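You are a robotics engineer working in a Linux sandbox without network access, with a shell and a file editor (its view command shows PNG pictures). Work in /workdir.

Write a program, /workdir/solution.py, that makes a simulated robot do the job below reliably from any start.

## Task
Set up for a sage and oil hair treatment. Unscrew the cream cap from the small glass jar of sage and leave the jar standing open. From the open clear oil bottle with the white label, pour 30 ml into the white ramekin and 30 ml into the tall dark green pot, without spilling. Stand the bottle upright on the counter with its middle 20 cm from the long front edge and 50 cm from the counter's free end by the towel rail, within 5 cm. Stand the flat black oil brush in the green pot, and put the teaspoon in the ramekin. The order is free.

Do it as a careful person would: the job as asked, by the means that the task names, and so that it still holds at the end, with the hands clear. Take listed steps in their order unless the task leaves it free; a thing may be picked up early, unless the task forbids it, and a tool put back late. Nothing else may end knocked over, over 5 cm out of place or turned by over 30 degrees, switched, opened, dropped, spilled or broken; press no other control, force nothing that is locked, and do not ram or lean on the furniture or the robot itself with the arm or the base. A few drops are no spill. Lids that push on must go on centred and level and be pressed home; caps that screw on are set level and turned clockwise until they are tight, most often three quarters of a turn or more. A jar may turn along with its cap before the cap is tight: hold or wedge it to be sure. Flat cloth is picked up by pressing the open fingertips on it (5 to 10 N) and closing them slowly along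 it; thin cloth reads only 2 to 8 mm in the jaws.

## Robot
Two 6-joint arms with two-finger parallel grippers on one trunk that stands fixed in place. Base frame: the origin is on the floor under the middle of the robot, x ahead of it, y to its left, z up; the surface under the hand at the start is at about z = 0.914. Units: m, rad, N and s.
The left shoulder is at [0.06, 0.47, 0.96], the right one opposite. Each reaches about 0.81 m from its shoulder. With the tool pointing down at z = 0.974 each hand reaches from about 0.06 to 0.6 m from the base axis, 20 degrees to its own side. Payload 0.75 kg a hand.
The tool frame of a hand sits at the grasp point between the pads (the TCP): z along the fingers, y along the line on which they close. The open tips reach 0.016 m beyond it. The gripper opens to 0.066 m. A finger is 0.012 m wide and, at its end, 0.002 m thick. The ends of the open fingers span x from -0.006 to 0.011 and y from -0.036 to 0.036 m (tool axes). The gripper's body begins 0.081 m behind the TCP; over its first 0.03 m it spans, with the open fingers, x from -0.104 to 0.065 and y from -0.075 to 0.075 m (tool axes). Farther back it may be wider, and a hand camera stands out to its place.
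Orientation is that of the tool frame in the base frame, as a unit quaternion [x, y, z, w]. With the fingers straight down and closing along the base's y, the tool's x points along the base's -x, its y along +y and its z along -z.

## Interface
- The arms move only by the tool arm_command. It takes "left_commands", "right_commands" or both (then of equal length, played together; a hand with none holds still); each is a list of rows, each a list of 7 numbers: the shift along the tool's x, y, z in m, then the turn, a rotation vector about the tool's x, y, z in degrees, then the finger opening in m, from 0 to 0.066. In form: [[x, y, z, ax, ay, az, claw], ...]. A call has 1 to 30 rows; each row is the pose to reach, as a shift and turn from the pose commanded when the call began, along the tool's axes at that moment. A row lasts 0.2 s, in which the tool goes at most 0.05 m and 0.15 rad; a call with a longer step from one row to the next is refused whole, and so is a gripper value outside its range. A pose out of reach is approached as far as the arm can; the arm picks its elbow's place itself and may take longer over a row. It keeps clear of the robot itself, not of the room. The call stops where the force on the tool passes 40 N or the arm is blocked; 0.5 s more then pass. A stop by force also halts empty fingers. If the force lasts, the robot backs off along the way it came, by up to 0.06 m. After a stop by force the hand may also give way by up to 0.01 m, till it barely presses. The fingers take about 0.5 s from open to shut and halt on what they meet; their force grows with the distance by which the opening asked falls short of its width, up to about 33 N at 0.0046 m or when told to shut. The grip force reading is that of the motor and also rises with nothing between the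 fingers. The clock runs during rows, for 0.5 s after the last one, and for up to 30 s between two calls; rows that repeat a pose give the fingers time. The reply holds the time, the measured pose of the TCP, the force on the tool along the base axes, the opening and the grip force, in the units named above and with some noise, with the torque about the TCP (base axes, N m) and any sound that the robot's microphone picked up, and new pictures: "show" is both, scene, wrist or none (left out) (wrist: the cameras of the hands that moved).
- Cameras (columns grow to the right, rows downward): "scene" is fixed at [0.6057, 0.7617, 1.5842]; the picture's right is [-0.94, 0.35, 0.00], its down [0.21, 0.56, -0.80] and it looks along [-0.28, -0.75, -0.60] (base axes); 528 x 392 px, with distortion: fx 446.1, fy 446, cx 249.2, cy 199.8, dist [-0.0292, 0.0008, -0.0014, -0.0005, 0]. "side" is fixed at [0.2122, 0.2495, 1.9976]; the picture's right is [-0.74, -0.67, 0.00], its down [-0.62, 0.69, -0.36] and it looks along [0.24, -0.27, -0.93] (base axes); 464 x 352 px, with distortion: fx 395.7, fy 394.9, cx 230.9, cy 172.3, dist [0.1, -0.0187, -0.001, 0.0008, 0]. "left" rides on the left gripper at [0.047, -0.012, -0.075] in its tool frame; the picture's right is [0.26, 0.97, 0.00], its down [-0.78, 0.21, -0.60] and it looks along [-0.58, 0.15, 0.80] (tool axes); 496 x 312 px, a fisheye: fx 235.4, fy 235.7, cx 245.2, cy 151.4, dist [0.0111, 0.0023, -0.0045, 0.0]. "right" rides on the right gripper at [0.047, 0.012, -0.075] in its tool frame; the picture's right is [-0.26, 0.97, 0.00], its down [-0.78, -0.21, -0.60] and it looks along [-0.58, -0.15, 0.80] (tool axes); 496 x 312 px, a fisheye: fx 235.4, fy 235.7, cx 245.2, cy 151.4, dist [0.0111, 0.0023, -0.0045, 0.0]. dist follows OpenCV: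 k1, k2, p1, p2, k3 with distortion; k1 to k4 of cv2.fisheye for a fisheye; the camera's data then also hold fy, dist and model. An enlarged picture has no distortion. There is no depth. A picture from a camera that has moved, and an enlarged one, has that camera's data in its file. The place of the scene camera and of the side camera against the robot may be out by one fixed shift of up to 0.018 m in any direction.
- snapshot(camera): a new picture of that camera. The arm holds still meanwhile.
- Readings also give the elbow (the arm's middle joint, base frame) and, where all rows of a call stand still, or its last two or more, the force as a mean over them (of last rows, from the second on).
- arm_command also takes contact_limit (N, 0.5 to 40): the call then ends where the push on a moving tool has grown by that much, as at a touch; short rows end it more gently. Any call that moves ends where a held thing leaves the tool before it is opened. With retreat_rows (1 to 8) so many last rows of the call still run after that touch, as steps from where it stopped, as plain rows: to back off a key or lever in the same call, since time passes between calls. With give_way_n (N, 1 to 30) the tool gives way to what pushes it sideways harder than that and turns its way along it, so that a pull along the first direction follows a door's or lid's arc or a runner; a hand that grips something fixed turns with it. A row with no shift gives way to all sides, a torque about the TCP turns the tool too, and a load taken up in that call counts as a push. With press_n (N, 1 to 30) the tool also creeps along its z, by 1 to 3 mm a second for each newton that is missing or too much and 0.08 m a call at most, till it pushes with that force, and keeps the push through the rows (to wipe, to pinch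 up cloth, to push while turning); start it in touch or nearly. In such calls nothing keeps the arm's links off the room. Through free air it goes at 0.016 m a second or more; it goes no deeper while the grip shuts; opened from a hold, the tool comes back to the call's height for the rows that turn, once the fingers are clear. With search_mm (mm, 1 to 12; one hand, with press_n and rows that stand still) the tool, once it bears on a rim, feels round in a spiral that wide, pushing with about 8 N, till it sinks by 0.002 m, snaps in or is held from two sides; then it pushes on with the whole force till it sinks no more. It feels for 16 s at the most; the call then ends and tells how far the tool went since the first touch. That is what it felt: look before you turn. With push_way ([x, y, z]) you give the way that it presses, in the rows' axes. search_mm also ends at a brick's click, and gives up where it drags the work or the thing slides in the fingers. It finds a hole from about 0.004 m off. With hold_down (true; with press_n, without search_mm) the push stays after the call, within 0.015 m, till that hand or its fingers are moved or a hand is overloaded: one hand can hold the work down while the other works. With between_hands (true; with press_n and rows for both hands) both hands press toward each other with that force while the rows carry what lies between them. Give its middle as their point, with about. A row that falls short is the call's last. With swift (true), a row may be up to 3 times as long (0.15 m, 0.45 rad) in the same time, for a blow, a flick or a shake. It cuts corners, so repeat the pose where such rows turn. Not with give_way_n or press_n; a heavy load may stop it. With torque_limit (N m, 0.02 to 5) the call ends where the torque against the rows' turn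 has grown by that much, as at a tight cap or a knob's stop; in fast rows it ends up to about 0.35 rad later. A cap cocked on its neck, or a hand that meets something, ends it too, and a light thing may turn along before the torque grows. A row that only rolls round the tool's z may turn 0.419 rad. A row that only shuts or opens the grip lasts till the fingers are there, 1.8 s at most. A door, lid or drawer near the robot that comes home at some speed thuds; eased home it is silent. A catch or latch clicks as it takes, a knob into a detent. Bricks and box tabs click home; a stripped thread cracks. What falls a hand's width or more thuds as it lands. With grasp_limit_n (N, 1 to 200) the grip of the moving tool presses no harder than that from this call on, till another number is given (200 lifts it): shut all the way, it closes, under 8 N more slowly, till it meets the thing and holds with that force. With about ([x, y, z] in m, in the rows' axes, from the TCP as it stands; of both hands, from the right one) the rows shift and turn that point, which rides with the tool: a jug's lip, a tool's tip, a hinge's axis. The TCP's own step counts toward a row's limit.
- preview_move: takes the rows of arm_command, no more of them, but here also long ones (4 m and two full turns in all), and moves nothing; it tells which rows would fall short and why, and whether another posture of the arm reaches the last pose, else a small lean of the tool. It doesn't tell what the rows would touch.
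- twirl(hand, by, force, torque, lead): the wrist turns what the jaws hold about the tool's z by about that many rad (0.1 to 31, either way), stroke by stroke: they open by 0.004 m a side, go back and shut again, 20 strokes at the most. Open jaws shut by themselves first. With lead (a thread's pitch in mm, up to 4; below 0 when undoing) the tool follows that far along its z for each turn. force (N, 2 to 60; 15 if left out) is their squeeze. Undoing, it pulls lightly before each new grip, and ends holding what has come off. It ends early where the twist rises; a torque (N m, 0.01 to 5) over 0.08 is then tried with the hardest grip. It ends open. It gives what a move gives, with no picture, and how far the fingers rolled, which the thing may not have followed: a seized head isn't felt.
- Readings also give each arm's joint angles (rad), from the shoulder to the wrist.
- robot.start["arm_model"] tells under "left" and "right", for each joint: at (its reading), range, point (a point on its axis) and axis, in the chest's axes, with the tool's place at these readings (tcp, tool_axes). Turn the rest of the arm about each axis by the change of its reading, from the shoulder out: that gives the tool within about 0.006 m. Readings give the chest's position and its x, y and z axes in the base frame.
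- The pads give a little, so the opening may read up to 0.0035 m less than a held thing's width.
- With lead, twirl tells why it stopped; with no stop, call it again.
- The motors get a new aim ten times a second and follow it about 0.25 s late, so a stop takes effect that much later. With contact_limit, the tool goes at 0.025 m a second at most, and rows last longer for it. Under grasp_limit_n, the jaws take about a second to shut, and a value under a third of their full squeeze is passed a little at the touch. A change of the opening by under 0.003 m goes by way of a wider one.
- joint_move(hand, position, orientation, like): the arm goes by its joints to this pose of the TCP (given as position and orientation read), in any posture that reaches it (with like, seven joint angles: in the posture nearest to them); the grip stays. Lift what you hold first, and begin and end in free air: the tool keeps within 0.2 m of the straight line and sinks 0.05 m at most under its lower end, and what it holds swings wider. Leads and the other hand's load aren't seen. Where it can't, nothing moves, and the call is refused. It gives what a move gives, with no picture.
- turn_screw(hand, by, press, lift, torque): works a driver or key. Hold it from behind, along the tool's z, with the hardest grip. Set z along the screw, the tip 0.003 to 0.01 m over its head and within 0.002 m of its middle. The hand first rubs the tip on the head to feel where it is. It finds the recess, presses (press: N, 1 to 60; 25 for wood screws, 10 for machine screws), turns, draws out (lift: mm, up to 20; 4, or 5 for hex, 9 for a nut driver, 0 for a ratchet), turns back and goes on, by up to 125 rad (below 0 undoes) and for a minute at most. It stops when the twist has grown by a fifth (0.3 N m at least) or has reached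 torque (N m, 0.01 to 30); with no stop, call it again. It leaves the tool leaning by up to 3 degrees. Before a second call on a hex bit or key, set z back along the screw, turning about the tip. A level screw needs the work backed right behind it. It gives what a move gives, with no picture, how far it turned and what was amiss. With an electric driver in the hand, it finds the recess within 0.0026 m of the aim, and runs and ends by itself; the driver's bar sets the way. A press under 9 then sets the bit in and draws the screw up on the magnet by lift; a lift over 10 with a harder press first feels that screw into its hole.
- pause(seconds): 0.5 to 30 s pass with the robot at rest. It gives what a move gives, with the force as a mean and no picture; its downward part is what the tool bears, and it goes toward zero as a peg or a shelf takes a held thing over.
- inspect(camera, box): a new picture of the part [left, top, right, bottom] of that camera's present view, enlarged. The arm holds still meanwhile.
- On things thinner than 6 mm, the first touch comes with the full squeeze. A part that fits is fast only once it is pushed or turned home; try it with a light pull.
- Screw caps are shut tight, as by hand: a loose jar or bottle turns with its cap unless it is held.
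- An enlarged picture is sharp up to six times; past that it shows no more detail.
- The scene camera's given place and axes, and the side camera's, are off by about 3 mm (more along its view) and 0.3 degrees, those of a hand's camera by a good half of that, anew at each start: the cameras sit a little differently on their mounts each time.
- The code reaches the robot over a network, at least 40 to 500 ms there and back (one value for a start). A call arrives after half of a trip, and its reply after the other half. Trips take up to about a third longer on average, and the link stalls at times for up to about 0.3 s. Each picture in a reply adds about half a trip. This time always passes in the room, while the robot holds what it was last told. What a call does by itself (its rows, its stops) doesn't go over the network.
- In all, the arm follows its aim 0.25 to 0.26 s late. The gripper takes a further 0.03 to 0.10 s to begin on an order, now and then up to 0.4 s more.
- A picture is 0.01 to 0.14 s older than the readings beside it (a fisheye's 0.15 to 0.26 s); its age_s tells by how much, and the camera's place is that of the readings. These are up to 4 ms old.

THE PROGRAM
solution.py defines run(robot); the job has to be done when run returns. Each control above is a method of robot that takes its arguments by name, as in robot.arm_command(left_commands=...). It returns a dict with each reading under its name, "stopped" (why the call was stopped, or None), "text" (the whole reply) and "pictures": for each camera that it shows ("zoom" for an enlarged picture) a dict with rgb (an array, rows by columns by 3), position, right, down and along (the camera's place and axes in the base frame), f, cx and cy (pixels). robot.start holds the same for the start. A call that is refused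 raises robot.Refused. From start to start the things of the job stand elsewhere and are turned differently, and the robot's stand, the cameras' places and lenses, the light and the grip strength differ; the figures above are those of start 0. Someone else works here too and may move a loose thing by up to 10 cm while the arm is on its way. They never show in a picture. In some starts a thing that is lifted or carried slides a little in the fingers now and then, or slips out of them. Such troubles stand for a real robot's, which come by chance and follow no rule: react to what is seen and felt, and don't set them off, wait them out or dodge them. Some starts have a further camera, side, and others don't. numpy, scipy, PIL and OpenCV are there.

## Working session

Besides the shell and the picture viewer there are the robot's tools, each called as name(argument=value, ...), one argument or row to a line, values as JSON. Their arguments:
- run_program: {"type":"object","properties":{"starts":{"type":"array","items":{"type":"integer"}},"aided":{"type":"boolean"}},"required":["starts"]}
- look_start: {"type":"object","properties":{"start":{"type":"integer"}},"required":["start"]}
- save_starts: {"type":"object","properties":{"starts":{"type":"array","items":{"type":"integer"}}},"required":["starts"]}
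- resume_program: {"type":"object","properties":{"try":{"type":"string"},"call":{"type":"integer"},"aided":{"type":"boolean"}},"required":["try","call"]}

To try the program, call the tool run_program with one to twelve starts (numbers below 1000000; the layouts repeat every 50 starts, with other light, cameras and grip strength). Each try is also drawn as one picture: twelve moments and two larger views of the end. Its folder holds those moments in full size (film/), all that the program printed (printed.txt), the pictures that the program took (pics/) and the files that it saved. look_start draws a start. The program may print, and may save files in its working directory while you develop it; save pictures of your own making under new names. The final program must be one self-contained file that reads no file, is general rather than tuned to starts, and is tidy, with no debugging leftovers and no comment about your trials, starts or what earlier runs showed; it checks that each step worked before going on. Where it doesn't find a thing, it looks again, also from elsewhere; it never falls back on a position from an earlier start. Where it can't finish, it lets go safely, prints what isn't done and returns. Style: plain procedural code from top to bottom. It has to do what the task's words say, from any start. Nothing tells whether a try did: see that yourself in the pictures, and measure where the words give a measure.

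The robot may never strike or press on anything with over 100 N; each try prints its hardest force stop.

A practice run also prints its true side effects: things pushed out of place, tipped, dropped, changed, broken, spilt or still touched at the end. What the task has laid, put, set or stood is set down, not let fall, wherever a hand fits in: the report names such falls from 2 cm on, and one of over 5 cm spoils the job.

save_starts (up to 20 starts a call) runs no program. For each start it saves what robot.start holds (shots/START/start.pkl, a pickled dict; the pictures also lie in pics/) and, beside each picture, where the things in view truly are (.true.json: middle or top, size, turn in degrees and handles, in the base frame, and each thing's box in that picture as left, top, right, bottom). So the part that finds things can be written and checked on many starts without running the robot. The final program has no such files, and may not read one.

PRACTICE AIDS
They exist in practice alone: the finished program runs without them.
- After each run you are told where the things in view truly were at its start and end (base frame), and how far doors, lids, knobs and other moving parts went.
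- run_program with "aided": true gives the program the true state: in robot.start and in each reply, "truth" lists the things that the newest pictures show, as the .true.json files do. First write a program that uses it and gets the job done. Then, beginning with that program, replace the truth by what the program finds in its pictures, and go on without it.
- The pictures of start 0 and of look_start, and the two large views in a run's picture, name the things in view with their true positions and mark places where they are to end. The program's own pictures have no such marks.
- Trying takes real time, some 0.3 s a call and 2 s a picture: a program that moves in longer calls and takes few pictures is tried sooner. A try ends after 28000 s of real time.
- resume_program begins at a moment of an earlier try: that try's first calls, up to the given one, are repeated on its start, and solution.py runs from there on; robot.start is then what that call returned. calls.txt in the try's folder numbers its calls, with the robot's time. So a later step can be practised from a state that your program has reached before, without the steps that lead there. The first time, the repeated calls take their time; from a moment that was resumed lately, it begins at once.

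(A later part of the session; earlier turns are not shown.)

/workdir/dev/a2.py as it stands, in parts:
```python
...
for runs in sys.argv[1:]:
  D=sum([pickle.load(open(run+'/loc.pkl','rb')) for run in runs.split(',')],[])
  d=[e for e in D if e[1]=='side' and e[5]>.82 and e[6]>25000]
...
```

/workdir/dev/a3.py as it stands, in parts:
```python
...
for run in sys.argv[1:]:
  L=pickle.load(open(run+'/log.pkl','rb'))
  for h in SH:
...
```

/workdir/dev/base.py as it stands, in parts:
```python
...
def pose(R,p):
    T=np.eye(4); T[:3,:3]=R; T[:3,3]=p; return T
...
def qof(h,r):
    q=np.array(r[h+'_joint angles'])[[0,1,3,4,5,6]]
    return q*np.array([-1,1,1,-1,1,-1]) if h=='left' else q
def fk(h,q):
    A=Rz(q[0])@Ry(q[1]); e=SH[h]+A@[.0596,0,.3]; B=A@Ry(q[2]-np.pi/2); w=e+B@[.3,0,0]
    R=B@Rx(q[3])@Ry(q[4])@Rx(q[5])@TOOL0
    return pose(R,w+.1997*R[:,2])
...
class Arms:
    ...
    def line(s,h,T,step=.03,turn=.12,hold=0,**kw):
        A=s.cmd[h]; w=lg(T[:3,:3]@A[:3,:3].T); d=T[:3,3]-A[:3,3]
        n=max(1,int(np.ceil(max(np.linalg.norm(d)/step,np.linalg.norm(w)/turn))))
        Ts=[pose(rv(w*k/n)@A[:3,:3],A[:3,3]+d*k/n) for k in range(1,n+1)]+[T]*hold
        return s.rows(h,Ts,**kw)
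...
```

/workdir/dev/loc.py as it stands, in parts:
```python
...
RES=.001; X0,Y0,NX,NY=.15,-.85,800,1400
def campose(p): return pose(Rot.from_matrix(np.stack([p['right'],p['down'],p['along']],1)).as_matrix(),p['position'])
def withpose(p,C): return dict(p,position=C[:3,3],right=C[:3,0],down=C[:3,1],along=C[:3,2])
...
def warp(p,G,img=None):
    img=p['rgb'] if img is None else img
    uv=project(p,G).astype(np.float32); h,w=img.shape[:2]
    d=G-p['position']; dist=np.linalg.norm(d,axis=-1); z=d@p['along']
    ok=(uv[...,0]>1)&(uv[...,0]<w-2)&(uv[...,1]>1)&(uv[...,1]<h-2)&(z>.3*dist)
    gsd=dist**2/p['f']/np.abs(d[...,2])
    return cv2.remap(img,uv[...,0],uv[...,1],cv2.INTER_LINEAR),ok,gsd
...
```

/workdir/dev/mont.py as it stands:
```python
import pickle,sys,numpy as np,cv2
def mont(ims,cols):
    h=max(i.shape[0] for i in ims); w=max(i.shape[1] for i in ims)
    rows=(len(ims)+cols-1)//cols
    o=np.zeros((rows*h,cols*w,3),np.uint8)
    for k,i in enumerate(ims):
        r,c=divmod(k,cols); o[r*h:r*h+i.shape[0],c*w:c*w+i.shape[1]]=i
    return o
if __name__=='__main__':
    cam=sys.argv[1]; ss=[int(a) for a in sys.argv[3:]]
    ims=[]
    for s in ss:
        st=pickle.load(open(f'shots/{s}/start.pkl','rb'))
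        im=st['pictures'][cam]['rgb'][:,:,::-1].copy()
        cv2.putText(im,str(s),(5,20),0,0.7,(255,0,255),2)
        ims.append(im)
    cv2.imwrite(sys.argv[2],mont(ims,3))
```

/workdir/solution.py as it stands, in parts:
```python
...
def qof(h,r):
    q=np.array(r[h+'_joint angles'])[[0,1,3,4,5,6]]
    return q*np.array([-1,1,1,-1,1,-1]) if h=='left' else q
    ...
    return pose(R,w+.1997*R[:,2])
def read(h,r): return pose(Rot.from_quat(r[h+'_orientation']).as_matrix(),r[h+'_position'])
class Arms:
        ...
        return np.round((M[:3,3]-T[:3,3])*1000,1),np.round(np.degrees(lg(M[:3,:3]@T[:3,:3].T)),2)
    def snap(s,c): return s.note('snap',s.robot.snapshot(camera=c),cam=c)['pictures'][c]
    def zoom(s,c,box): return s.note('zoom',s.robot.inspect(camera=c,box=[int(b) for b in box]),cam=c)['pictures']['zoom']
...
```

```bash
cd /workdir; cat > dev/a4.py <<'E'
import sys; sys.path.insert(0,'dev')
from loc import *
from mont import mont
run='runs/007_start13'
L=pickle.load(open(run+'/log.pkl','rb')); D=pickle.load(open(run+'/loc.pkl','rb'))
off=np.radians([0.4,-0.5,0.4,-1.9,-0.9,2.9]); ims=[]
zs=[e for e in L['log'] if e['kind']=='zoom'][6:]
last=None; Z=[]
for e in L['log']:
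    if e['kind']=='move': last=e
    if e['kind']=='zoom' and last: Z.append((e,last))
for (e,m),plane in ((Z[0],'xz'),(Z[2],'yz'),(Z[4],'xz')):
    T=pose(np.eye(3),[-.0055,.0036,0])@fk('right',qof('right',m['r'])+off)
    a,b=np.meshgrid(np.arange(-.3,.04,.0005),np.arange(-.12,.1,.0005))
    P=np.stack([b,0*a,a],-1) if plane=='xz' else np.stack([0*a,b,a],-1)
    im,_,_=warp(e['pics']['zoom'],P@T[:3,:3].T+T[:3,3]); im=(255*(im[...,::-1]/255.)**.6).astype(np.uint8).copy()
    for z in np.arange(-.3,.04,.02):
        u=int(round((z+.3)/.0005)); cv2.line(im,(u,0),(u,439),(255,255,0),1); cv2.putText(im,f'{z*1000:.0f}',(u,10),0,.35,(255,0,0))
    for x in np.arange(-.12,.1,.02):
        v=int(round((x+.12)/.0005)); cv2.line(im,(0,v),(679,v),(255,255,0),1); cv2.putText(im,f'{x*1000:.0f}',(0,v),0,.35,(255,0,0))
    ims.append(im); print(T[:3,:3].T@e['pics']['zoom']['along'], T[:3,:3].T@(e['pics']['zoom']['position']-T[:3,3]))
cv2.imwrite('v/m1.png',mont(ims,2))
E
python3 dev/a4.py
```

```text
[ 0.07580724 -0.99564628 -0.05392321] [0.11166823 0.9057668  0.06348294]
[ 0.9954822   0.07726492 -0.05487526] [-0.90455441  0.11219497  0.06350154]
[-0.07251439  0.99589566 -0.0538467 ] [-0.11369797 -0.90391958  0.06495257]
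```

View /workdir/v/m1.png

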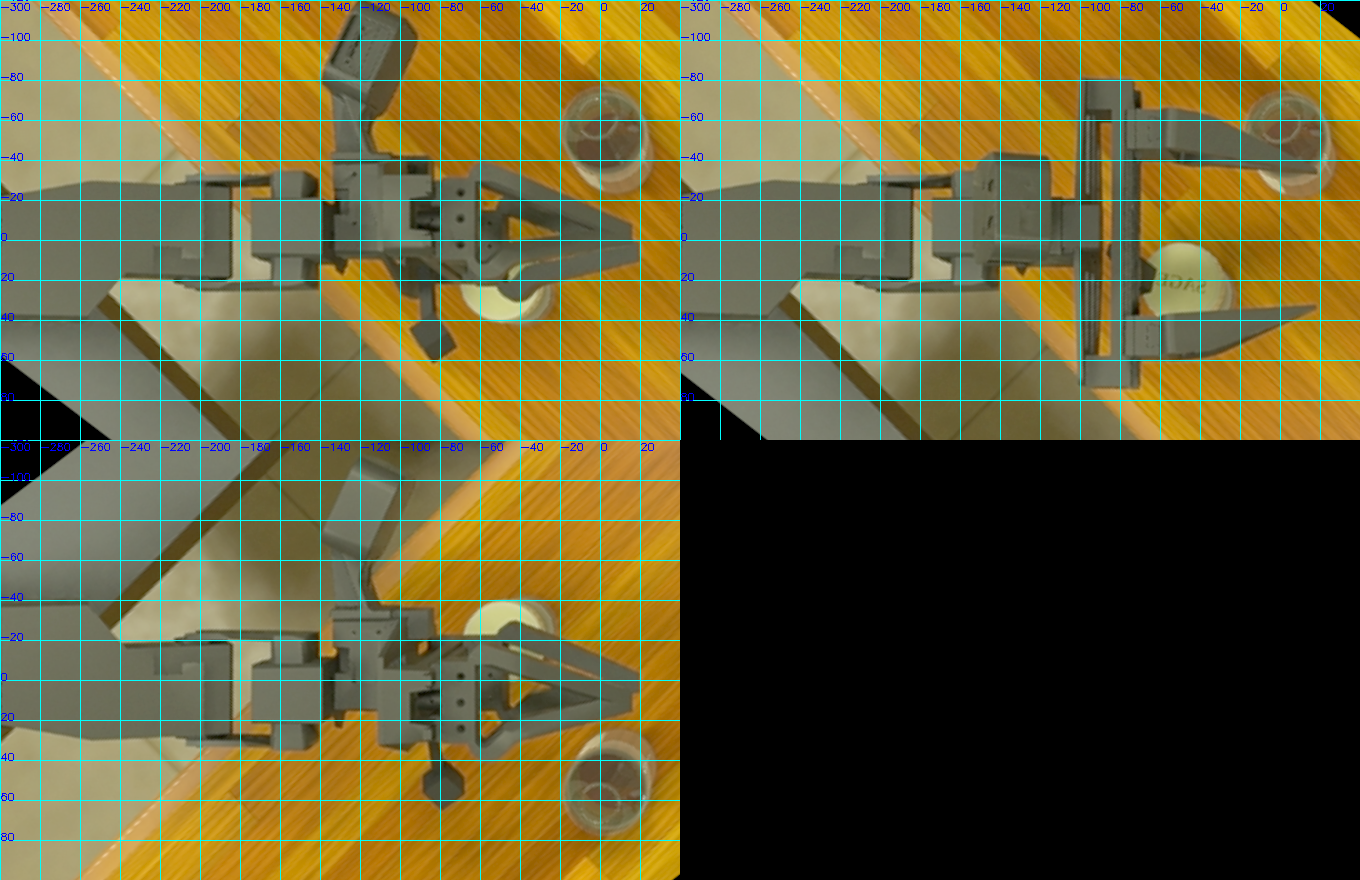

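```bash
cd /workdir; mkdir -p src; cat > src/a_geom.py <<'E'
"""Sets up a sage and oil hair treatment with two arms."""
from types import SimpleNamespace

import cv2
import numpy as np
from scipy.optimize import least_squares
from scipy.sparse.csgraph import dijkstra
from scipy.spatial.transform import Rotation

S = SimpleNamespace()
HANDS = ("right", "left")
OTHER = {"right": "left", "left": "right"}
COUNTER = 0.914
OPEN = 0.066
UP = np.array([0.0, 0.0, 1.0])


class GiveUp(Exception):
    """A step cannot be finished."""


# ---------------------------------------------------------------- geometry

def spin(axis, angle):
    """Poses that turn by the given angles about the x (0), y (1) or z (2) axis."""
    angle = np.asarray(angle, float)
    out = np.zeros(angle.shape + (4, 4))
    i, j = (axis + 1) % 3, (axis + 2) % 3
    out[..., axis, axis] = out[..., 3, 3] = 1
    out[..., i, i] = out[..., j, j] = np.cos(angle)
    out[..., j, i] = np.sin(angle)
    out[..., i, j] = -np.sin(angle)
    return out


def shift(x, y=None, z=None):
    vector = np.asarray(x, float) if y is None else np.stack(np.broadcast_arrays(x, y, z), -1)
    out = np.zeros(vector.shape[:-1] + (4, 4)) + np.eye(4)
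    out[..., :3, 3] = vector
    return out


def twist(vector):
    """The pose with this shift (first three numbers) and rotation vector (last three)."""
    out = shift(vector[:3])
    out[:3, :3] = Rotation.from_rotvec(vector[3:]).as_matrix()
    return out


def untwist(pose):
    return np.r_[pose[:3, 3], Rotation.from_matrix(pose[:3, :3]).as_rotvec()]


def apply(pose, points):
    return np.asarray(points) @ np.swapaxes(pose[..., :3, :3], -1, -2) + pose[..., None, :3, 3]


def combos(*values):
    return [v.ravel() for v in np.meshgrid(*values, indexing="ij")]


def wrap(angle):
    return (angle + np.pi) % (2 * np.pi) - np.pi


inv = np.linalg.inv
norm = np.linalg.norm
rad = np.radians
LEVEL_TOOL = spin(1, np.pi / 2)


def aim(yaw, pitch, roll=0.0):
    """Tool orientation: heading, pitch below the horizon and roll about the fingers."""
    return spin(2, yaw) @ spin(1, pitch) @ spin(0, roll) @ LEVEL_TOOL


# ---------------------------------------------------------------- arm model

SHOULDER = {"left": np.array([0.06, 0.47, 0.96]), "right": np.array([0.06, -0.47, 0.96])}
JOINT_SIGN = {"left": np.array([-1, 1, 1, -1, 1, -1]), "right": np.ones(6)}
UPPER_ARM, FOREARM, HAND_LENGTH = (0.0596, 0.0, 0.3), 0.3, 0.1997
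LOWEST = np.array([-3.05, -1.81, 0.04, -3.05, -1.83, -3.05])
HIGHEST = np.array([3.05, 1.22, 3.10, 3.05, 2.19, 3.05])
READY = rad([0, -35, 100, 0, 100, 0])


def links(origin, q):
    """Poses of the elbow, the wrist and the tool at the joint angles q."""
    q = np.asarray(q)
    elbow = shift(origin) @ spin(2, q[..., 0]) @ spin(1, q[..., 1]) @ shift(UPPER_ARM)
    wrist = elbow @ spin(1, q[..., 2] - np.pi / 2) @ shift(FOREARM, 0, 0) @ spin(0, q[..., 3])
    tool = wrist @ spin(1, q[..., 4]) @ spin(0, q[..., 5]) @ shift(HAND_LENGTH, 0, 0) @ LEVEL_TOOL
    return elbow, wrist, tool


def solve_links(origin, pose):
    """Both wrist postures (first axis) that give the tool poses; NaN where out of reach."""
    w = pose[..., :3, 3] - HAND_LENGTH * pose[..., :3, 2] - origin
    a, b, d = norm(UPPER_ARM), FOREARM, norm(w, axis=-1)
    with np.errstate(invalid="ignore"):
        rise = np.arctan2(w[..., 2], norm(w[..., :2], axis=-1)) + np.arccos((a * a + d * d - b * b) / (2 * a * d))
        dip = np.pi - np.arccos((a * a + b * b - d * d) / (2 * a * b)) - rise
    q1 = np.arctan2(w[..., 1], w[..., 0])
    q2 = np.pi / 2 - rise - np.arctan2(UPPER_ARM[0], UPPER_ARM[2])
    rest = spin(1, -dip) @ spin(2, -q1) @ pose @ LEVEL_TOOL.T
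    bend = np.arccos(np.clip(rest[..., 0, 0], -1, 1))
    return np.stack([np.stack([q1, q2, dip - q2 + np.pi / 2, np.arctan2(s * rest[..., 1, 0], -s * rest[..., 2, 0]),
                               s * bend, np.arctan2(s * rest[..., 0, 1], s * rest[..., 0, 2])], -1) for s in (1, -1)])


def joints(hand):
    return np.array(S.reply[hand + "_joint angles"])[[0, 1, 3, 4, 5, 6]] * JOINT_SIGN[hand]


def read_pose(hand):
    pose = shift(S.reply[hand + "_position"])
    pose[:3, :3] = Rotation.from_quat(S.reply[hand + "_orientation"]).as_matrix()
    return pose


def true_links(hand, q):
    """Where the links truly are at the readings q, by the calibration."""
    error = S.error[hand]
    return links(SHOULDER[hand] + error[6:], q + error[:6])


def tool_pose(hand, q=None):
    return true_links(hand, joints(hand) if q is None else q)[2]


def postures(hand, pose):
    """The readings, for both wrist postures, at which the tool truly has these poses."""
    error = S.error[hand]
    return solve_links(SHOULDER[hand] + error[6:], pose) - error[:6]


def nearest(options, like):
    return options[np.nan_to_num(np.abs(options - like).sum(-1), nan=99).argmin()]


def within_limits(q, margin=rad(5)):
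    return ((q > LOWEST + margin) & (q < HIGHEST - margin)).all(-1) & (q[..., 2] > rad(20) + margin)


def strain(q):
    """How awkward postures are: stretched, close to a joint's end or with a straight wrist."""
    near_end = np.maximum(0, 1 - np.minimum(q - LOWEST, HIGHEST - q) / rad(25))
    stretched = np.maximum(0, (rad(50) - q[..., 2]) / rad(20))
    straight = np.maximum(0, 1 - np.abs(q[..., 4]) / rad(22))
    cost = (near_end ** 2).sum(-1) + stretched ** 2 + 2 * straight ** 2 + 0.2 * np.maximum(0, np.abs(q[..., 3]) - 1.6)
    return np.where(within_limits(q), cost, np.inf)


# ---------------------------------------------------------------- room to move

def hand_balls(gap):
    """Balls (x, y, z, radius in the tool frame) that cover the gripper."""
    balls = []
    for side in (-1, 1):
        for z, half_width, inner, radius in ((0.014, 0.002, 0.0, 0.002), (0.002, 0.005, 0.001, 0.004),
                                             (-0.012, 0.008, 0.002, 0.007), (-0.03, 0.013, 0.003, 0.011),
                                             (-0.05, 0.019, 0.005, 0.013), (-0.068, 0.009, 0.005, 0.013)):
            balls += [(0.001 + x, side * (gap / 2 + inner + radius), z, radius) for x in (-half_width, half_width)]
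    balls += [(x, y, -0.088, 0.019) for x in (-0.007, 0.007) for y in np.linspace(-0.062, 0.062, 6)]
    balls += [(0.052, y, -0.082, 0.014) for y in (-0.012, 0.012)]
    balls += [(x, y, z, 0.017) for x, z in ((-0.098, -0.11), (-0.075, -0.123)) for y in (-0.009, 0.009)]
    balls += [(0.005, 0, -0.11, 0.028), (-0.025, 0, -0.115, 0.026), (-0.05, 0, -0.125, 0.018)]
    balls += [(0, 0, z, 0.038) for z in (-0.16, -0.2)]
    return np.array(balls)


def arm_balls(hand, q, gap, load=None):
    """Centres and radii of the balls that cover the forearm, the hand and its load at the readings q."""
    _, wrist, tool = true_links(hand, q)
    balls = hand_balls(gap) if load is None else np.vstack([hand_balls(gap), load])
    forearm = np.array([(-d, 0, 0.005, 0.042) for d in (0.05, 0.1, 0.16, 0.23, 0.3)])
    centres = np.concatenate([apply(wrist, forearm[:, :3]), apply(tool, balls[:, :3])], -2)
    return centres, np.r_[forearm[:, 3], balls[:, 3]]


def room_clearance(centres, radii, skip=()):
    """The least distance of the balls from the counter, the things on it and the clutter at its back."""
    x, y, z = np.moveaxis(centres - COUNTER * UP, -1, 0)
    free = np.minimum(S.edge + 0.43 - x, np.maximum(S.edge + 0.30 - x, z - 0.04))
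    if "counter" not in skip:
        free = np.minimum(free, np.minimum(np.maximum(z, np.maximum(S.edge - x, y - S.end)), z + 0.035))
    for name in S.place:
        if name not in skip:
            for px, py, radius, top in posts(name):
                side, over = np.hypot(x - px, y - py) - radius, z - top
                outside = np.hypot(np.maximum(side, 0), np.maximum(over, 0))
                free = np.minimum(free, outside + np.minimum(np.maximum(side, over), 0))
    return (free - radii).min(-1)


def clearance(hand, q, gap, load=None, skip=()):
    centres, radii = arm_balls(hand, q, gap, load)
    free = room_clearance(centres, radii, skip)
    if "arm" not in skip:
        others, other_radii = arm_balls(OTHER[hand], joints(OTHER[hand]), OPEN)
        for other, radius in zip(others[::3], other_radii[::3]):
            free = np.minimum(free, (norm(centres - other, axis=-1) - radii).min(-1) - radius - 0.025)
    return free


def between(qa, qb, step=0.04):
    count = int(np.abs(qb - qa) @ [1, 1, 1, 0.5, 0.5, 0.3] / step) + 2
    return np.linspace(qa, qb, count)


def find_route(hand, start, goal, gap, load=None, upright=None, margin=0.025):
    """Joint waypoints from start to goal that keep clear of the room and keep the tool axis `upright` near vertical."""
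    ends = np.array([start, goal])
    end_poses = tool_pose(hand, ends)
    end_room = clearance(hand, ends, gap, load)

    def fits(q):
        poses = tool_pose(hand, q)
        away = norm(poses[:, None, :3, 3] - end_poses[:, :3, 3], axis=-1)
        need = np.minimum(margin, (end_room - 0.003 + 0.15 * away).min(-1))
        good = (clearance(hand, q, gap, load) > need) & (q[:, 2] > min(rad(32), ends[:, 2].min()) - 0.01)
        if upright is not None:
            good &= poses[:, 2, :3] @ upright > min(np.cos(rad(20)), (end_poses[:, 2, :3] @ upright).min() - 0.05)
        return good

    if fits(between(start, goal)).all():
        return [goal]
    random = np.random.default_rng(0)
    for count, spread in ((150, 0.04), (300, 0.08)):
        mix = np.clip(random.uniform(-0.3, 1.3, (count, 1)), 0, 1)
        poses = tool_pose(hand, start + (mix if upright is None else mix.round()) * (goal - start))
        places = end_poses[0, :3, 3] + mix * (end_poses[1, :3, 3] - end_poses[0, :3, 3])
        places += random.normal(0, spread, (count, 3)) * [1, 1, 0] + random.uniform(0, 3 * spread, (count, 1)) * UP
        poses = spin(2, random.normal(0, 5 * spread, count)) @ poses
        poses[:, :3, 3] = places
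        nodes = postures(hand, poses).reshape(-1, 6)
        nodes = nodes[within_limits(nodes)]
        nodes = np.vstack([ends, nodes[fits(nodes)]])
        cost = norm((nodes[:, None] - nodes) * [1, 1, 1, 0.4, 0.5, 0.25], axis=-1) + 0.08
        checked = set()
        for _ in range(600):
            lengths, before = dijkstra(cost, indices=0, return_predecessors=True)
            if np.isinf(lengths[1]):
                break
            route = [1]
            while route[0]:
                route.insert(0, before[route[0]])
            for a, b in zip(route, route[1:]):
                if (a, b) not in checked and not fits(between(nodes[a], nodes[b])).all():
                    cost[a, b] = cost[b, a] = np.inf
                    break
                checked.add((a, b))
            else:
                return list(nodes[route[1:]])
    return None


def straight(hand, q, pose, step=0.006):
    """Joint waypoints that take the tool from the readings q along a straight line to the pose."""
    first = tool_pose(hand, q)
    change = untwist(inv(first) @ pose)
    count = int(max(norm(change[:3]) / step, norm(change[3:]) / (8 * step))) + 1
    path = []
    for k in range(1, count + 1):
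        q = nearest(postures(hand, first @ twist(change * k / count)), q)
        if not within_limits(q, 0):
            raise GiveUp("a straight move is out of reach")
        path.append(q)
    return path
E
cat > src/b_move.py <<'E'


# ---------------------------------------------------------------- moving

DEAD_BAND = rad([0.1, 0.8, 0.45, 0.05, 0.15, 0.1])


def call(control, **arguments):
    reply = getattr(S.robot, control)(**arguments)
    if "left_position" in reply:
        S.reply = reply
    return reply


def sag(q):
    """How far the joints rest from their command under the arm's own weight."""
    elbow, wrist, _ = links(np.zeros(3), q)
    reach = norm(elbow[:2, 3]) * np.sign(q[1] + 0.2) + 0.9 * norm(wrist[:2, 3])
    return rad([0, 1.9 * reach, 0.1, 0, 0.4 * np.cos(q[1] + q[2] + q[4] - np.pi / 2), 0])


def restart_command(hand):
    """The robot has made the measured pose its commanded one."""
    S.command[hand] = joints(hand)
    S.pull[hand] = np.clip(sag(joints(hand)) / DEAD_BAND, -1, 1)


def send(hand, commands, claw, **options):
    """Sends joint commands as tool rows. Tells whether they all ran as asked."""
    S.claw[hand] = claw
    poses = [links(SHOULDER[hand], S.command[hand])[2]]
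    rows = []
    for command in commands:
        last = rows[-1] if rows else S.command[hand]
        change = untwist(inv(poses[-1]) @ links(SHOULDER[hand], command)[2])
        for part in np.linspace(last, command, int(max(norm(change[:3]) / 0.042, norm(change[3:]) / 0.125)) + 2)[1:]:
            rows.append(part)
            poses.append(links(SHOULDER[hand], part)[2])
    for first in range(0, len(rows), 30):
        steps = [untwist(inv(poses[first]) @ pose) for pose in poses[first + 1:first + 31]]
        table = [[*map(float, step[:3]), *map(float, np.degrees(step[3:])), float(claw)] for step in steps]
        reply = call("arm_command", **{hand + "_commands": table}, **options)
        if reply["stopped"] or "out of reach" in reply["text"]:
            restart_command(hand)
            return False
        S.command[hand] = rows[first + len(steps) - 1]
    return True


def follow(hand, path, claw=None, **options):
    """Leads the joints through the readings in path, making up for their sag and friction."""
    here = joints(hand)
    lead = S.command[hand] - here + sag(here) - S.pull[hand] * DEAD_BAND
    commands = []
    for q in [here] * (len(path) > 1) + list(path):
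        step = (path[0] if q is here else q) - here
        S.pull[hand] = np.where(np.abs(step) > rad(0.03), np.sign(step), S.pull[hand])
        commands.append(q + lead - sag(q) + S.pull[hand] * DEAD_BAND)
        here = q
    return send(hand, commands, S.claw[hand] if claw is None else claw, **options)


def settle(hand, goal, tolerance=0.0012):
    """Corrects the joints until the tool is where the readings `goal` put it."""
    for _ in range(6):
        here = joints(hand)
        miss = untwist(inv(tool_pose(hand, goal)) @ tool_pose(hand))
        if norm(miss[:3]) < tolerance and norm(miss[3:]) < 6 * tolerance:
            return True
        wanted = np.where(np.abs(goal - here) > tolerance * np.array([1, 1, 1.3, 2.5, 2.5, 2.5]), goal, here)
        follow(hand, [wanted])
        stuck = (wanted != here) & (np.abs(joints(hand) - here) < 0.3 * np.abs(wanted - here))
        S.pull[hand] = S.pull[hand] * np.where(stuck, 0.7, 1)
    return norm(untwist(inv(tool_pose(hand, goal)) @ tool_pose(hand))[:3]) < 4 * tolerance


def paced(hand, start, route, speed):
    """The route as one posture per row, at about this tool speed and eased at its ends."""
    fine = np.vstack([between(a, b, 0.01) for a, b in zip([start] + route, route)])
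    poses = tool_pose(hand, fine)
    turns = norm(np.diff(poses[:, :3, :3], axis=0), axis=(1, 2)) / np.sqrt(2)
    effort = np.maximum.reduce([norm(np.diff(poses[:, :3, 3], axis=0), axis=1), 0.3 * turns,
                                0.2 * np.abs(np.diff(fine, axis=0)).max(1)])
    along = np.r_[0, np.cumsum(effort + 1e-9)]
    count = int(along[-1] / (0.2 * speed)) + 3
    pace = np.minimum(np.minimum(np.arange(1, count + 1), np.arange(count, 0, -1)), 3)
    marks = along[-1] * np.cumsum(pace) / pace.sum()
    return list(np.stack([np.interp(marks, along, column) for column in fine.T], -1))


def travel(hand, goal, claw=None, load=None, upright=None, speed=0.16, tolerance=0.004):
    """Takes the arm through free space to the readings `goal`."""
    gap = S.reply[hand + "_finger_gap"] if claw is None else claw
    for attempt in range(4):
        route = find_route(hand, joints(hand), goal, gap, load, upright)
        if route is None:
            raise GiveUp(f"the {hand} arm finds no free way")
        if follow(hand, paced(hand, joints(hand), route, speed / (1 + attempt)), claw):
            settle(hand, goal, tolerance)
            if np.abs(joints(hand) - goal).max() < rad(6):
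                return
        if load is not None and not holding(hand):
            return
    raise GiveUp(f"the {hand} arm is held up")


def glide(hand, pose, step=0.006, tolerance=0.0012, **options):
    """Moves the tool in a straight line to the pose. Tells whether nothing stopped it."""
    path = straight(hand, joints(hand), pose, step)
    if not follow(hand, path, **options):
        return False
    return tolerance is None or settle(hand, path[-1], tolerance)


def fingers(hand, claw, **options):
    send(hand, [S.command[hand]] * 2, claw, **options)
    return S.reply[hand + "_finger_gap"]


def holding(hand):
    return S.claw[hand] < 0.001 and S.reply[hand + "_finger_gap"] > 0.0015
E
cat > src/c_see.py <<'E'


# ---------------------------------------------------------------- cameras and the map of the counter

MAP_CORNER, MAP_SIZE, MAP_STEP = np.array([0.15, -0.8]), (720, 1360), 0.001


def camera_pose(picture):
    pose = shift(picture["position"])
    axes = np.stack([picture["right"], picture["down"], picture["along"]], 1)
    pose[:3, :3] = Rotation.from_matrix(axes).as_matrix()
    return pose


def project(picture, points):
    """Pixels of points in the picture, which holds its camera's true pose under "pose"."""
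    local = (np.asarray(points) - picture["pose"][:3, 3]) @ picture["pose"][:3, :3]
    x, y, z = local[..., 0], local[..., 1], local[..., 2]
    k = picture.get("dist")
    if picture.get("model") == "fisheye":
        off_axis = np.hypot(x, y) + 1e-12
        angle = np.minimum(np.arctan2(off_axis, z), 1.6)
        scale = angle * np.polyval([k[3], k[2], k[1], k[0], 1], angle ** 2) / off_axis
        x, y = x * scale, y * scale
    else:
        x, y = x / np.maximum(z, 1e-3), y / np.maximum(z, 1e-3)
        if k is not None:
            r2 = np.minimum(x * x + y * y, 1.5)
            gain = 1 + r2 * (k[0] + r2 * (k[1] + r2 * k[4]))
            x, y = (x * gain + 2 * k[2] * x * y + k[3] * (r2 + 2 * x * x),
                    y * gain + 2 * k[3] * x * y + k[2] * (r2 + 2 * y * y))
    return np.stack([picture["cx"] + picture["f"] * x, picture["cy"] + picture.get("fy", picture["f"]) * y], -1)


def sample(picture, image, points):
    """The image's values at a two-dimensional array of points, and which of the points are in the picture."""
    pixels = project(picture, points).astype(np.float32)
    height, width = image.shape[:2]
    seen = (pixels[..., 0] > 1) & (pixels[..., 0] < width - 2) & (pixels[..., 1] > 1) & (pixels[..., 1] < height - 2)
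    return cv2.remap(image, pixels, None, cv2.INTER_LINEAR), seen


def pixel_size(picture, points):
    """The length on a level surface that one pixel covers at these points."""
    ray = points - picture["pose"][:3, 3]
    return (ray ** 2).sum(-1) / picture["f"] / np.maximum(-ray[..., 2], 1e-3)


def blur(image, sigma):
    return cv2.GaussianBlur(image, (0, 0), sigma)


def shrink(mask, size):
    return cv2.erode(mask.astype(np.uint8), np.ones((size, size))) > 0


def is_wood(rgb):
    red, green, blue = np.moveaxis(blur(rgb.astype(np.float32), 0.8), -1, 0)
    return (red > 75) & (blue < 0.55 * red) & (green < 0.97 * red) & (blue < 0.72 * green) & (red - blue > 60)


def grain(values, mask):
    """The fine pattern of the values inside the mask, with even contrast."""
    mask = mask.astype(np.float32)

    def mean(image, sigma):
        return blur(image * mask, sigma) / (blur(mask, sigma) + 1e-4)

    detail = (mean(values, 1.2) - mean(values, 4.8)) * mask
    return detail / np.sqrt(mean(detail ** 2, 9.6) + 0.03 ** 2)


def map_grid(cell):
    x, y = [MAP_CORNER[i] + MAP_STEP * (np.arange(MAP_SIZE[i] // cell) * cell + (cell - 1) / 2) for i in (0, 1)]
    return np.stack([*np.meshgrid(x, y, indexing="ij"), np.full((len(x), len(y)), COUNTER)], -1)


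def build_map(pictures):
    """A view of the counter from straight above; its wood grain is what the hand cameras find their place by."""
    grid = map_grid(1)
    total, weight = np.zeros(MAP_SIZE + (3,), np.float32), np.zeros(MAP_SIZE, np.float32)
    for picture in pictures:
        rgb, seen = sample(picture, picture["rgb"].astype(np.float32), grid)
        shared = seen & (weight > 0) & (rgb[..., 1] > 30)
        if shared.sum() > 2000:
            rgb *= np.median(total[shared, 1] / weight[shared] / rgb[shared, 1])
        inside = np.minimum(cv2.distanceTransform(seen.astype(np.uint8), cv2.DIST_L2, 3) / 20, 1)
        trust = (inside * (MAP_STEP / pixel_size(picture, grid)) ** 4).astype(np.float32)
        total += rgb * trust[..., None]
        weight += trust
    S.top_view = total / (weight[..., None] + 1e-12)
    S.top_seen = weight > 0
    wood = shrink(S.top_seen & is_wood(S.top_view), 5)
    wood &= (grid[..., 0] > S.edge + 0.008) & (grid[..., 1] < S.end - 0.005)
    S.map = {}
    for cell in (4, 2, 1):
        values, mask = [cv2.resize(image, None, fx=1 / cell, fy=1 / cell, interpolation=cv2.INTER_AREA)
                        for image in (np.log(S.top_view[..., 1] + 10), wood.astype(np.float32))]
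        S.map[cell] = (grain(values, mask > 0.9), mask > 0.9, map_grid(cell))


def register(picture, search=False):
    """Moves the picture's pose until its wood grain lies on the map's. Gives the match and its area in square cm."""
    source = np.dstack([np.log(picture["rgb"][..., 1] + np.float32(10)), shrink(is_wood(picture["rgb"]), 5)])
    source = source.astype(np.float32)
    height = picture["pose"][2, 3] - COUNTER
    sources = {cell: blur(source, max(0.3, 0.3 * cell * MAP_STEP * picture["f"] / height)) for cell in S.map}

    def view(pose, cell, window):
        posed, grid = dict(picture, pose=pose), S.map[cell][2][window]
        image, seen = sample(posed, sources[cell], grid)
        mask = seen & (image[..., 1] > 0.9) & (pixel_size(posed, grid) < 0.0025 + 0.0012 * cell)
        return grain(np.ascontiguousarray(image[..., 0]), mask), mask, grid

    pose = picture["pose"]
    rows, columns = np.nonzero(view(pose, 4, np.s_[:, :])[1])
    if len(rows) < 200:
        return 0.0, 0.0
    top, left = max(rows.min() - 5, 0), max(columns.min() - 5, 0)
    bottom, right = min(rows.max() + 6, MAP_SIZE[0] // 4), min(columns.max() + 6, MAP_SIZE[1] // 4)
    windows = {cell: np.s_[top * 4 // cell:bottom * 4 // cell, left * 4 // cell:right * 4 // cell] for cell in S.map}
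    reach = 14 if search else 5
    around = np.pad(S.map[4][0], reach)[top:bottom + 2 * reach, left:right + 2 * reach]
    trials = []
    for turn in zip(*combos(*[rad([-7, -3.5, 0, 3.5, 7] if search else [0])] * 3)):
        trial = shift(pose[:3, 3]) @ twist(np.r_[0, 0, 0, turn]) @ shift(-pose[:3, 3]) @ pose
        pattern = view(trial, 4, windows[4])[0]
        score = cv2.matchTemplate(around, pattern, cv2.TM_CCORR) / (norm(pattern) + 1e-6)
        best = np.array(np.unravel_index(score.argmax(), score.shape))
        trials.append((score.max(), shift(*(best - reach) * 4 * MAP_STEP, 0) @ trial))
    pose = max(trials, key=lambda trial: trial[0])[1]
    for cell, rounds in ((4, 15), (2, 6), (1, 3)):
        wanted, known = S.map[cell][0][windows[cell]], S.map[cell][1][windows[cell]]
        for _ in range(rounds):
            pattern, mask, grid = view(pose, cell, windows[cell])
            mask = shrink(mask & known, 3)
            if mask.sum() < 100:
                return 0.0, 0.0
            slope = np.stack(np.gradient((pattern + wanted) / 2, cell * MAP_STEP), -1)[mask]
            ray = grid[mask] - pose[:3, 3]
            slope = np.c_[slope, -(slope * ray[:, :2]).sum(1) / ray[:, 2]]
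            jacobian = np.c_[slope, np.cross(ray, slope)]
            residual = pattern[mask] - wanted[mask]
            weighted = jacobian.T / (1 + (residual / 0.6) ** 2)
            step = np.linalg.solve(weighted @ jacobian + np.diag([100] * 3 + [10] * 3), weighted @ residual)
            pose = shift(pose[:3, 3]) @ twist(step) @ shift(-pose[:3, 3]) @ pose
            if np.abs(step).max() < 1e-4 * cell:
                break
    picture["pose"] = pose
    return float(np.corrcoef(pattern[mask], wanted[mask])[0, 1]), mask.sum() / 100


def fixed_picture(camera, points=None):
    """A new picture of a fixed camera, enlarged round the points if any are given. None if they are out of view."""
    if points is None:
        picture = call("snapshot", camera=camera)["pictures"][camera]
    else:
        box = box_round(S.fixed[camera], points)
        if box is None:
            return None
        picture = call("inspect", camera=camera, box=box)["pictures"]["zoom"]
    picture = dict(picture, camera=camera)
    picture["pose"] = S.fixed[camera]["pose"]
    return picture


def box_round(picture, points):
    pixels = project(picture, points).reshape(-1, 2)
    size = np.array(picture["rgb"].shape[1::-1])
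    low, high = np.maximum(pixels.min(0) - 2, 0), np.minimum(pixels.max(0) + 2, size)
    return [int(v) for v in (*low, *high)] if (high - low > 12).all() else None


# ---------------------------------------------------------------- calibration of the arms

def sighting_miss(error, hand, q, pose):
    """How far (in about one standard deviation) the arm model with these errors is from a pose seen by the camera."""
    model = links(SHOULDER[hand] + error[6:], q + error[:6])[2]
    turn = Rotation.from_matrix(np.swapaxes(model[..., :3, :3], -1, -2) @ pose[..., :3, :3]).as_rotvec()
    return np.concatenate([(pose[..., :3, 3] - model[..., :3, 3]) / 0.0015, turn / rad(0.4)], -1)


ERROR_SPREAD = np.r_[rad([1.5, 1.0, 1.0, 4.0, 3.0, 3.0]), 0.004, 0.004, 0.004]


def calibrate(hand):
    """Fits the arm's joint offsets to all its sightings; the newest counts most."""
    q, poses, trust = [np.array(column) for column in zip(*S.sightings[hand])]
    trust = trust * np.r_[np.ones(len(q) - 1), 3.0]
    spread = ERROR_SPREAD * np.r_[np.ones(6), np.full(3, 1 if S.map_placed else 4)]

    def misses(error):
        return np.r_[(sighting_miss(error, hand, q, poses) * trust[:, None]).ravel(), error / spread]

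    S.error[hand] = least_squares(misses, S.error[hand], x_scale=spread, loss="soft_l1", f_scale=2).x


def hand_picture(hand):
    """A new picture of a hand's camera. Where it shows enough wood, it also improves the arm's calibration."""
    picture = dict(call("snapshot", camera=hand)["pictures"][hand], camera=hand)
    mount = inv(read_pose(hand)) @ camera_pose(picture)
    expected = tool_pose(hand) @ mount
    rough = len(S.sightings[hand]) < 4
    for search in (False, True)[not S.sightings[hand]:1 + rough]:
        picture["pose"] = expected
        match, area = register(picture, search)
        jump = untwist(inv(expected) @ picture["pose"])
        plausible = rough or (norm(jump[:3]) < 0.015 and norm(jump[3:]) < rad(3))
        if match > 0.75 and area > 60 and plausible:
            S.sightings[hand].append((joints(hand), picture["pose"] @ inv(mount), min(1.0, np.sqrt(area / 400))))
            calibrate(hand)
            break
    else:
        picture["pose"] = expected
    picture["mount"] = mount
    return picture


def place_map(pictures):
    """Shifts, turns and scales the map, with the cameras and sightings that go with it, into the robot's frame."""
    middle = np.array([0.5, 0.0, COUNTER])

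    def moved(x, pose):
        out = spin(2, x[2]) @ shift(-middle) @ pose
        out[..., :3, 3] = out[..., :3, 3] * (1 + x[3]) + middle + [x[0], x[1], 0]
        return out

    data = {hand: [np.array(column) for column in zip(*S.sightings[hand])] for hand in HANDS}
    spread = np.r_[0.012, 0.012, rad(0.4), 0.012, ERROR_SPREAD, ERROR_SPREAD]

    def misses(x):
        parts = [sighting_miss(error, hand, data[hand][0], moved(x, data[hand][1])) * data[hand][2][:, None]
                 for hand, error in zip(HANDS, x[4:].reshape(2, -1))]
        return np.r_[np.concatenate(parts).ravel(), x / spread]

    x = least_squares(misses, np.zeros(len(spread)), x_scale=spread, loss="soft_l1", f_scale=2).x
    for hand, error in zip(HANDS, x[4:].reshape(2, -1)):
        S.error[hand] = error
        S.sightings[hand] = [(q, moved(x, pose), trust) for q, pose, trust in S.sightings[hand]]
    for picture in pictures:
        picture["pose"] = moved(x, picture["pose"])
    S.edge, S.end = moved(x, shift(S.edge, S.end, COUNTER))[:2, 3]
    S.map_placed = True
    return x
E
cat > dev/dbg.py <<'E'


# ======== debugging layer (not part of the final program)
import pickle, time as _time
LOG=[]; TXT=[]
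def say(*a):
    TXT.append(f"[{len(LOG)} t={S.reply['clock']:.0f}] "+' '.join(np.array2string(x,precision=4,suppress_small=True,max_line_width=200) if isinstance(x,np.ndarray) else (f'{x:.4g}' if isinstance(x,float) else str(x)) for x in a))
_call=call
def call(control,**arguments):
    r=_call(control,**arguments)
    LOG.append(dict(control=control,args=arguments,r=r))
    if control not in('snapshot','inspect'):
        ex=[l for l in r['text'].split('\n') if not l.startswith(('left_','right_','chest','clock','stops so far')) and 'allow' not in l]
        if ex: say('REPLY',control,' | '.join(ex)[:400])
    if r.get('truth'): S.truth.update({t['name']:t for t in r['truth']})
    return r
PICS=[]
_hp=hand_picture; _reg=register; _fp=fixed_picture
def register(picture,search=False):
    a=picture['pose']; m=_reg(picture,search); j=untwist(inv(a)@picture['pose'])
    say('  reg',picture.get('camera'),search,round(m[0],2),int(m[1]),(j[:3]*1000).round(1),np.degrees(j[3:]).round(1)); return m
def hand_picture(hand):
    p=_hp(hand); p['n']=len(LOG); p['q']={h:joints(h) for h in HANDS}; p['tool']={h:tool_pose(h) for h in HANDS}; PICS.append(p); return p
def fixed_picture(camera,points=None):
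    p=_fp(camera,points)
    if p is not None: p['n']=len(LOG); p['q']={h:joints(h) for h in HANDS}; p['tool']={h:tool_pose(h) for h in HANDS}; PICS.append(p)
    return p
def dump():
    st={k:v for k,v in S.__dict__.items() if k not in('robot','map')}
    log=[dict(e,r={k:v for k,v in e['r'].items() if k!='pictures'}) for e in LOG]
    pickle.dump(dict(start=S.robot.start,log=log,pics=PICS,S=st),open('log.pkl','wb'))
    open('trace.txt','w').write('\n'.join(TXT)+'\n')
def guarded(f,robot):
    import traceback
    S.truth={t['name']:t for t in robot.start.get('truth',[])}
    t0=_time.time()
    try: f(robot)
    except Exception:
        TXT.append(traceback.format_exc()); print(traceback.format_exc()[-600:])
    TXT.append(f'real {_time.time()-t0:.0f} cpu {_time.process_time():.0f}')
    dump()
E
cat > dev/common.py <<'E'

TN={'jar':'sage jar','bottle':'coconut oil bottle','ramekin':'oil dish','pot':'brush pot','brush':'oil brush','spoon':'teaspoon','cap':'spice jar lid'}
DIM={'jar':(.023,.099),'bottle':(.024,.14),'ramekin':(.045,.046),'pot':(.033,.1),'cap':(.023,.016)}
def posts(name):
    x,y,yaw=S.place[name]
    if name in DIM: return [(x,y,*DIM[name])]
    L={'brush':.09,'spoon':.06}[name]
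    return [(x+d*np.cos(yaw),y+d*np.sin(yaw),.016,.014) for d in np.linspace(-L,L,6)]
def from_truth(names=('jar','bottle','ramekin','pot','brush','spoon')):
    for n in names:
        t=S.truth[TN[n]]; S.place[n]=np.array([*t['centre'][:2],rad(t['yaw'])])
def heading(hand,p): return np.arctan2(p[1]-SHOULDER[hand][1],p[0]-SHOULDER[hand][0])
def start(robot):
    S.robot=robot; S.reply=robot.start; S.command={}; S.pull={}; S.claw={h:OPEN for h in HANDS}
    S.error={h:np.zeros(9) for h in HANDS}; S.sightings={h:[] for h in HANDS}; S.map_placed=False; S.place={}
    for h in HANDS: restart_command(h); S.pull[h]*=0
    S.fixed={c:dict(p,camera=c,pose=camera_pose(p)) for c,p in robot.start['pictures'].items() if c not in HANDS}
    c=S.truth['counter front']['top']; S.edge=c[0]-.135; S.end=c[1]+.78
    from_truth()
    cam='side'; pics=[]
    for x in (S.edge+.08,S.edge+.3):
        for y in (-.42,-.1,.22):
            p=fixed_picture(cam,[[x+a,y+b,COUNTER] for a in(-.12,.12) for b in (-.17,.17)])
            if p: pics.append(p)
    pics.append(S.fixed[cam])
    build_map(pics); register(S.fixed['scene'],False)
    views=[]
    for h in HANDS:
        sg=1 if h=='left' else -1
        for x,y,z,dy,pitch,roll in ((.33,.22,1.12,0,90,0),(.42,.1,1.12,0,80,0),(.48,.08,1.16,-30,30,-90),(.45,.16,1.16,30,30,90),(.4,.16,1.16,0,45,150)):
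            p=np.array([x,sg*y,z]); T=shift(p)@aim(heading(h,p)+rad(dy)*sg,rad(pitch),rad(roll)*-sg)
            o=postures(h,T); q=o[strain(o).argmin()]
            say(h,np.degrees(q).round(),strain(o))
            travel(h,q,tolerance=.05); views.append(hand_picture(h))
        travel(h,READY,tolerance=.05)
    x=place_map(pics+views+[S.fixed['scene']]); say('map',x[:4],np.degrees(x[4:10]).round(1),x[10:13],np.degrees(x[13:19]).round(1),x[19:])
    build_map(pics)
    c=S.truth['counter front']['top']; S.edge=c[0]-.135; S.end=c[1]+.78
def miss(h,T): 
    m=tool_pose(h); return ((m[:3,3]-T[:3,3])*1000).round(1),np.degrees(untwist(inv(T)@m)[3:]).round(2)
def around(c,r,z0,z1): return [[c[0]+a,c[1]+b,z] for a in(-r,r) for b in(-r,r) for z in(z0,z1)]
def hand_zoom(h,box):
    z=dict(call('inspect',camera=h,box=box)['pictures']['zoom'],camera=h); z['pose']=tool_pose(h)@inv(read_pose(h))@camera_pose(z); z['n']=len(LOG); z['tool']={k:tool_pose(k) for k in HANDS}; PICS.append(z); return z
E
cat > dev/e3.py <<'E'
def bottle_balls(G):
    P=np.array([(0,0,z,r) for z,r in ((.02,.027),(.05,.026),(.085,.026),(.128,.014))]); P[:,:3]=apply(inv(G),P[:,:3]); return P
def main(robot):
    start(robot); h='right'
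    b=S.place['bottle']; B=shift(b[0],b[1],COUNTER)
    yaw,pitch=combos(heading(h,b)+rad(np.arange(-70,71,10)),rad([22,28]))
    G=shift(0,0,.06)@aim(yaw,pitch)@shift(0,0,.006)
    q=postures(h,B@G); q2=postures(h,B@G@shift(0,0,-.07))
    room=np.minimum(clearance(h,q,OPEN,skip=('bottle',)),clearance(h,q2,OPEN))
    cost=strain(q)+strain(q2)+np.maximum(0,.025-room)*200+.3*np.abs(yaw-heading(h,b))+pitch+5*(yaw<heading(h,b))
    i,k=np.unravel_index(np.nanargmin(cost),cost.shape); say('grasp',cost[i,k],room[i,k],np.degrees(q[i,k]).round(),np.degrees(pitch[k]))
    G=G[k]; travel(h,q2[i,k],tolerance=.0015); say(*miss(h,B@G@shift(0,0,-.07))); hand_picture(h)
    from_truth(); say(S.place['bottle'],b); b=S.place['bottle']; B=shift(b[0],b[1],COUNTER)
    glide(h,B@G@shift(0,0,-.07))
    glide(h,B@G,tolerance=None); say('in',*miss(h,B@G)); settle(h,nearest(postures(h,B@G),joints(h))); say('in',*miss(h,B@G)); hand_picture(h)
    say('gap',fingers(h,0),S.reply[h+'_finger_force'],*miss(h,B@G)); hand_picture(h)
    G=inv(B)@tool_pose(h); del S.place['bottle']; load=bottle_balls(G); up=inv(G)[:3,2]
    glide(h,shift(0,0,.03)@tool_pose(h),tolerance=.003); hand_picture(h); say('lifted',S.reply[h+'_finger_gap'],S.truth[TN['bottle']])
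    r=S.place['ramekin']; 
    yaw,pp=combos(heading(h,r)+rad(np.arange(-60,61,10)),rad([15,20,25,30]))
    rolls=rad(np.arange(0,125,2.))
    T=aim(yaw[:,None],pp[:,None],rolls); Bo=T@inv(G); tilt=np.arccos(Bo[...,2,2])
    kk=np.abs(tilt-rad(80)).argmin(1); Bk=Bo[np.arange(len(yaw)),kk]; mouth=apply(Bk,[[0,0,.14]])[:,0]
    P=np.r_[r[:2],COUNTER+.046+.045]-mouth; T=shift(P)[:,None]@T
    q=postures(h,T[:,0]); Q=q[:,:,None]+rolls[::5,None]*[0,0,0,0,0,1]
    room=clearance(h,Q,.046,load).min(-1); cost=strain(Q).max(-1)+np.maximum(0,.02-room)*200+.2*np.abs(q-joints(h)).sum(-1)
    i,k=np.unravel_index(np.nanargmin(cost),cost.shape); q=q[i,k]; say('pour',cost[i,k],room[i,k],np.degrees(q).round(),np.degrees(pp[k]))
    travel(h,q,load=load,upright=up,speed=.1,tolerance=.0015)
    def tiltnow(q=None): return np.degrees(np.arccos((tool_pose(h,q)@inv(G))[2,2]))
    def roll_to(t,rate):
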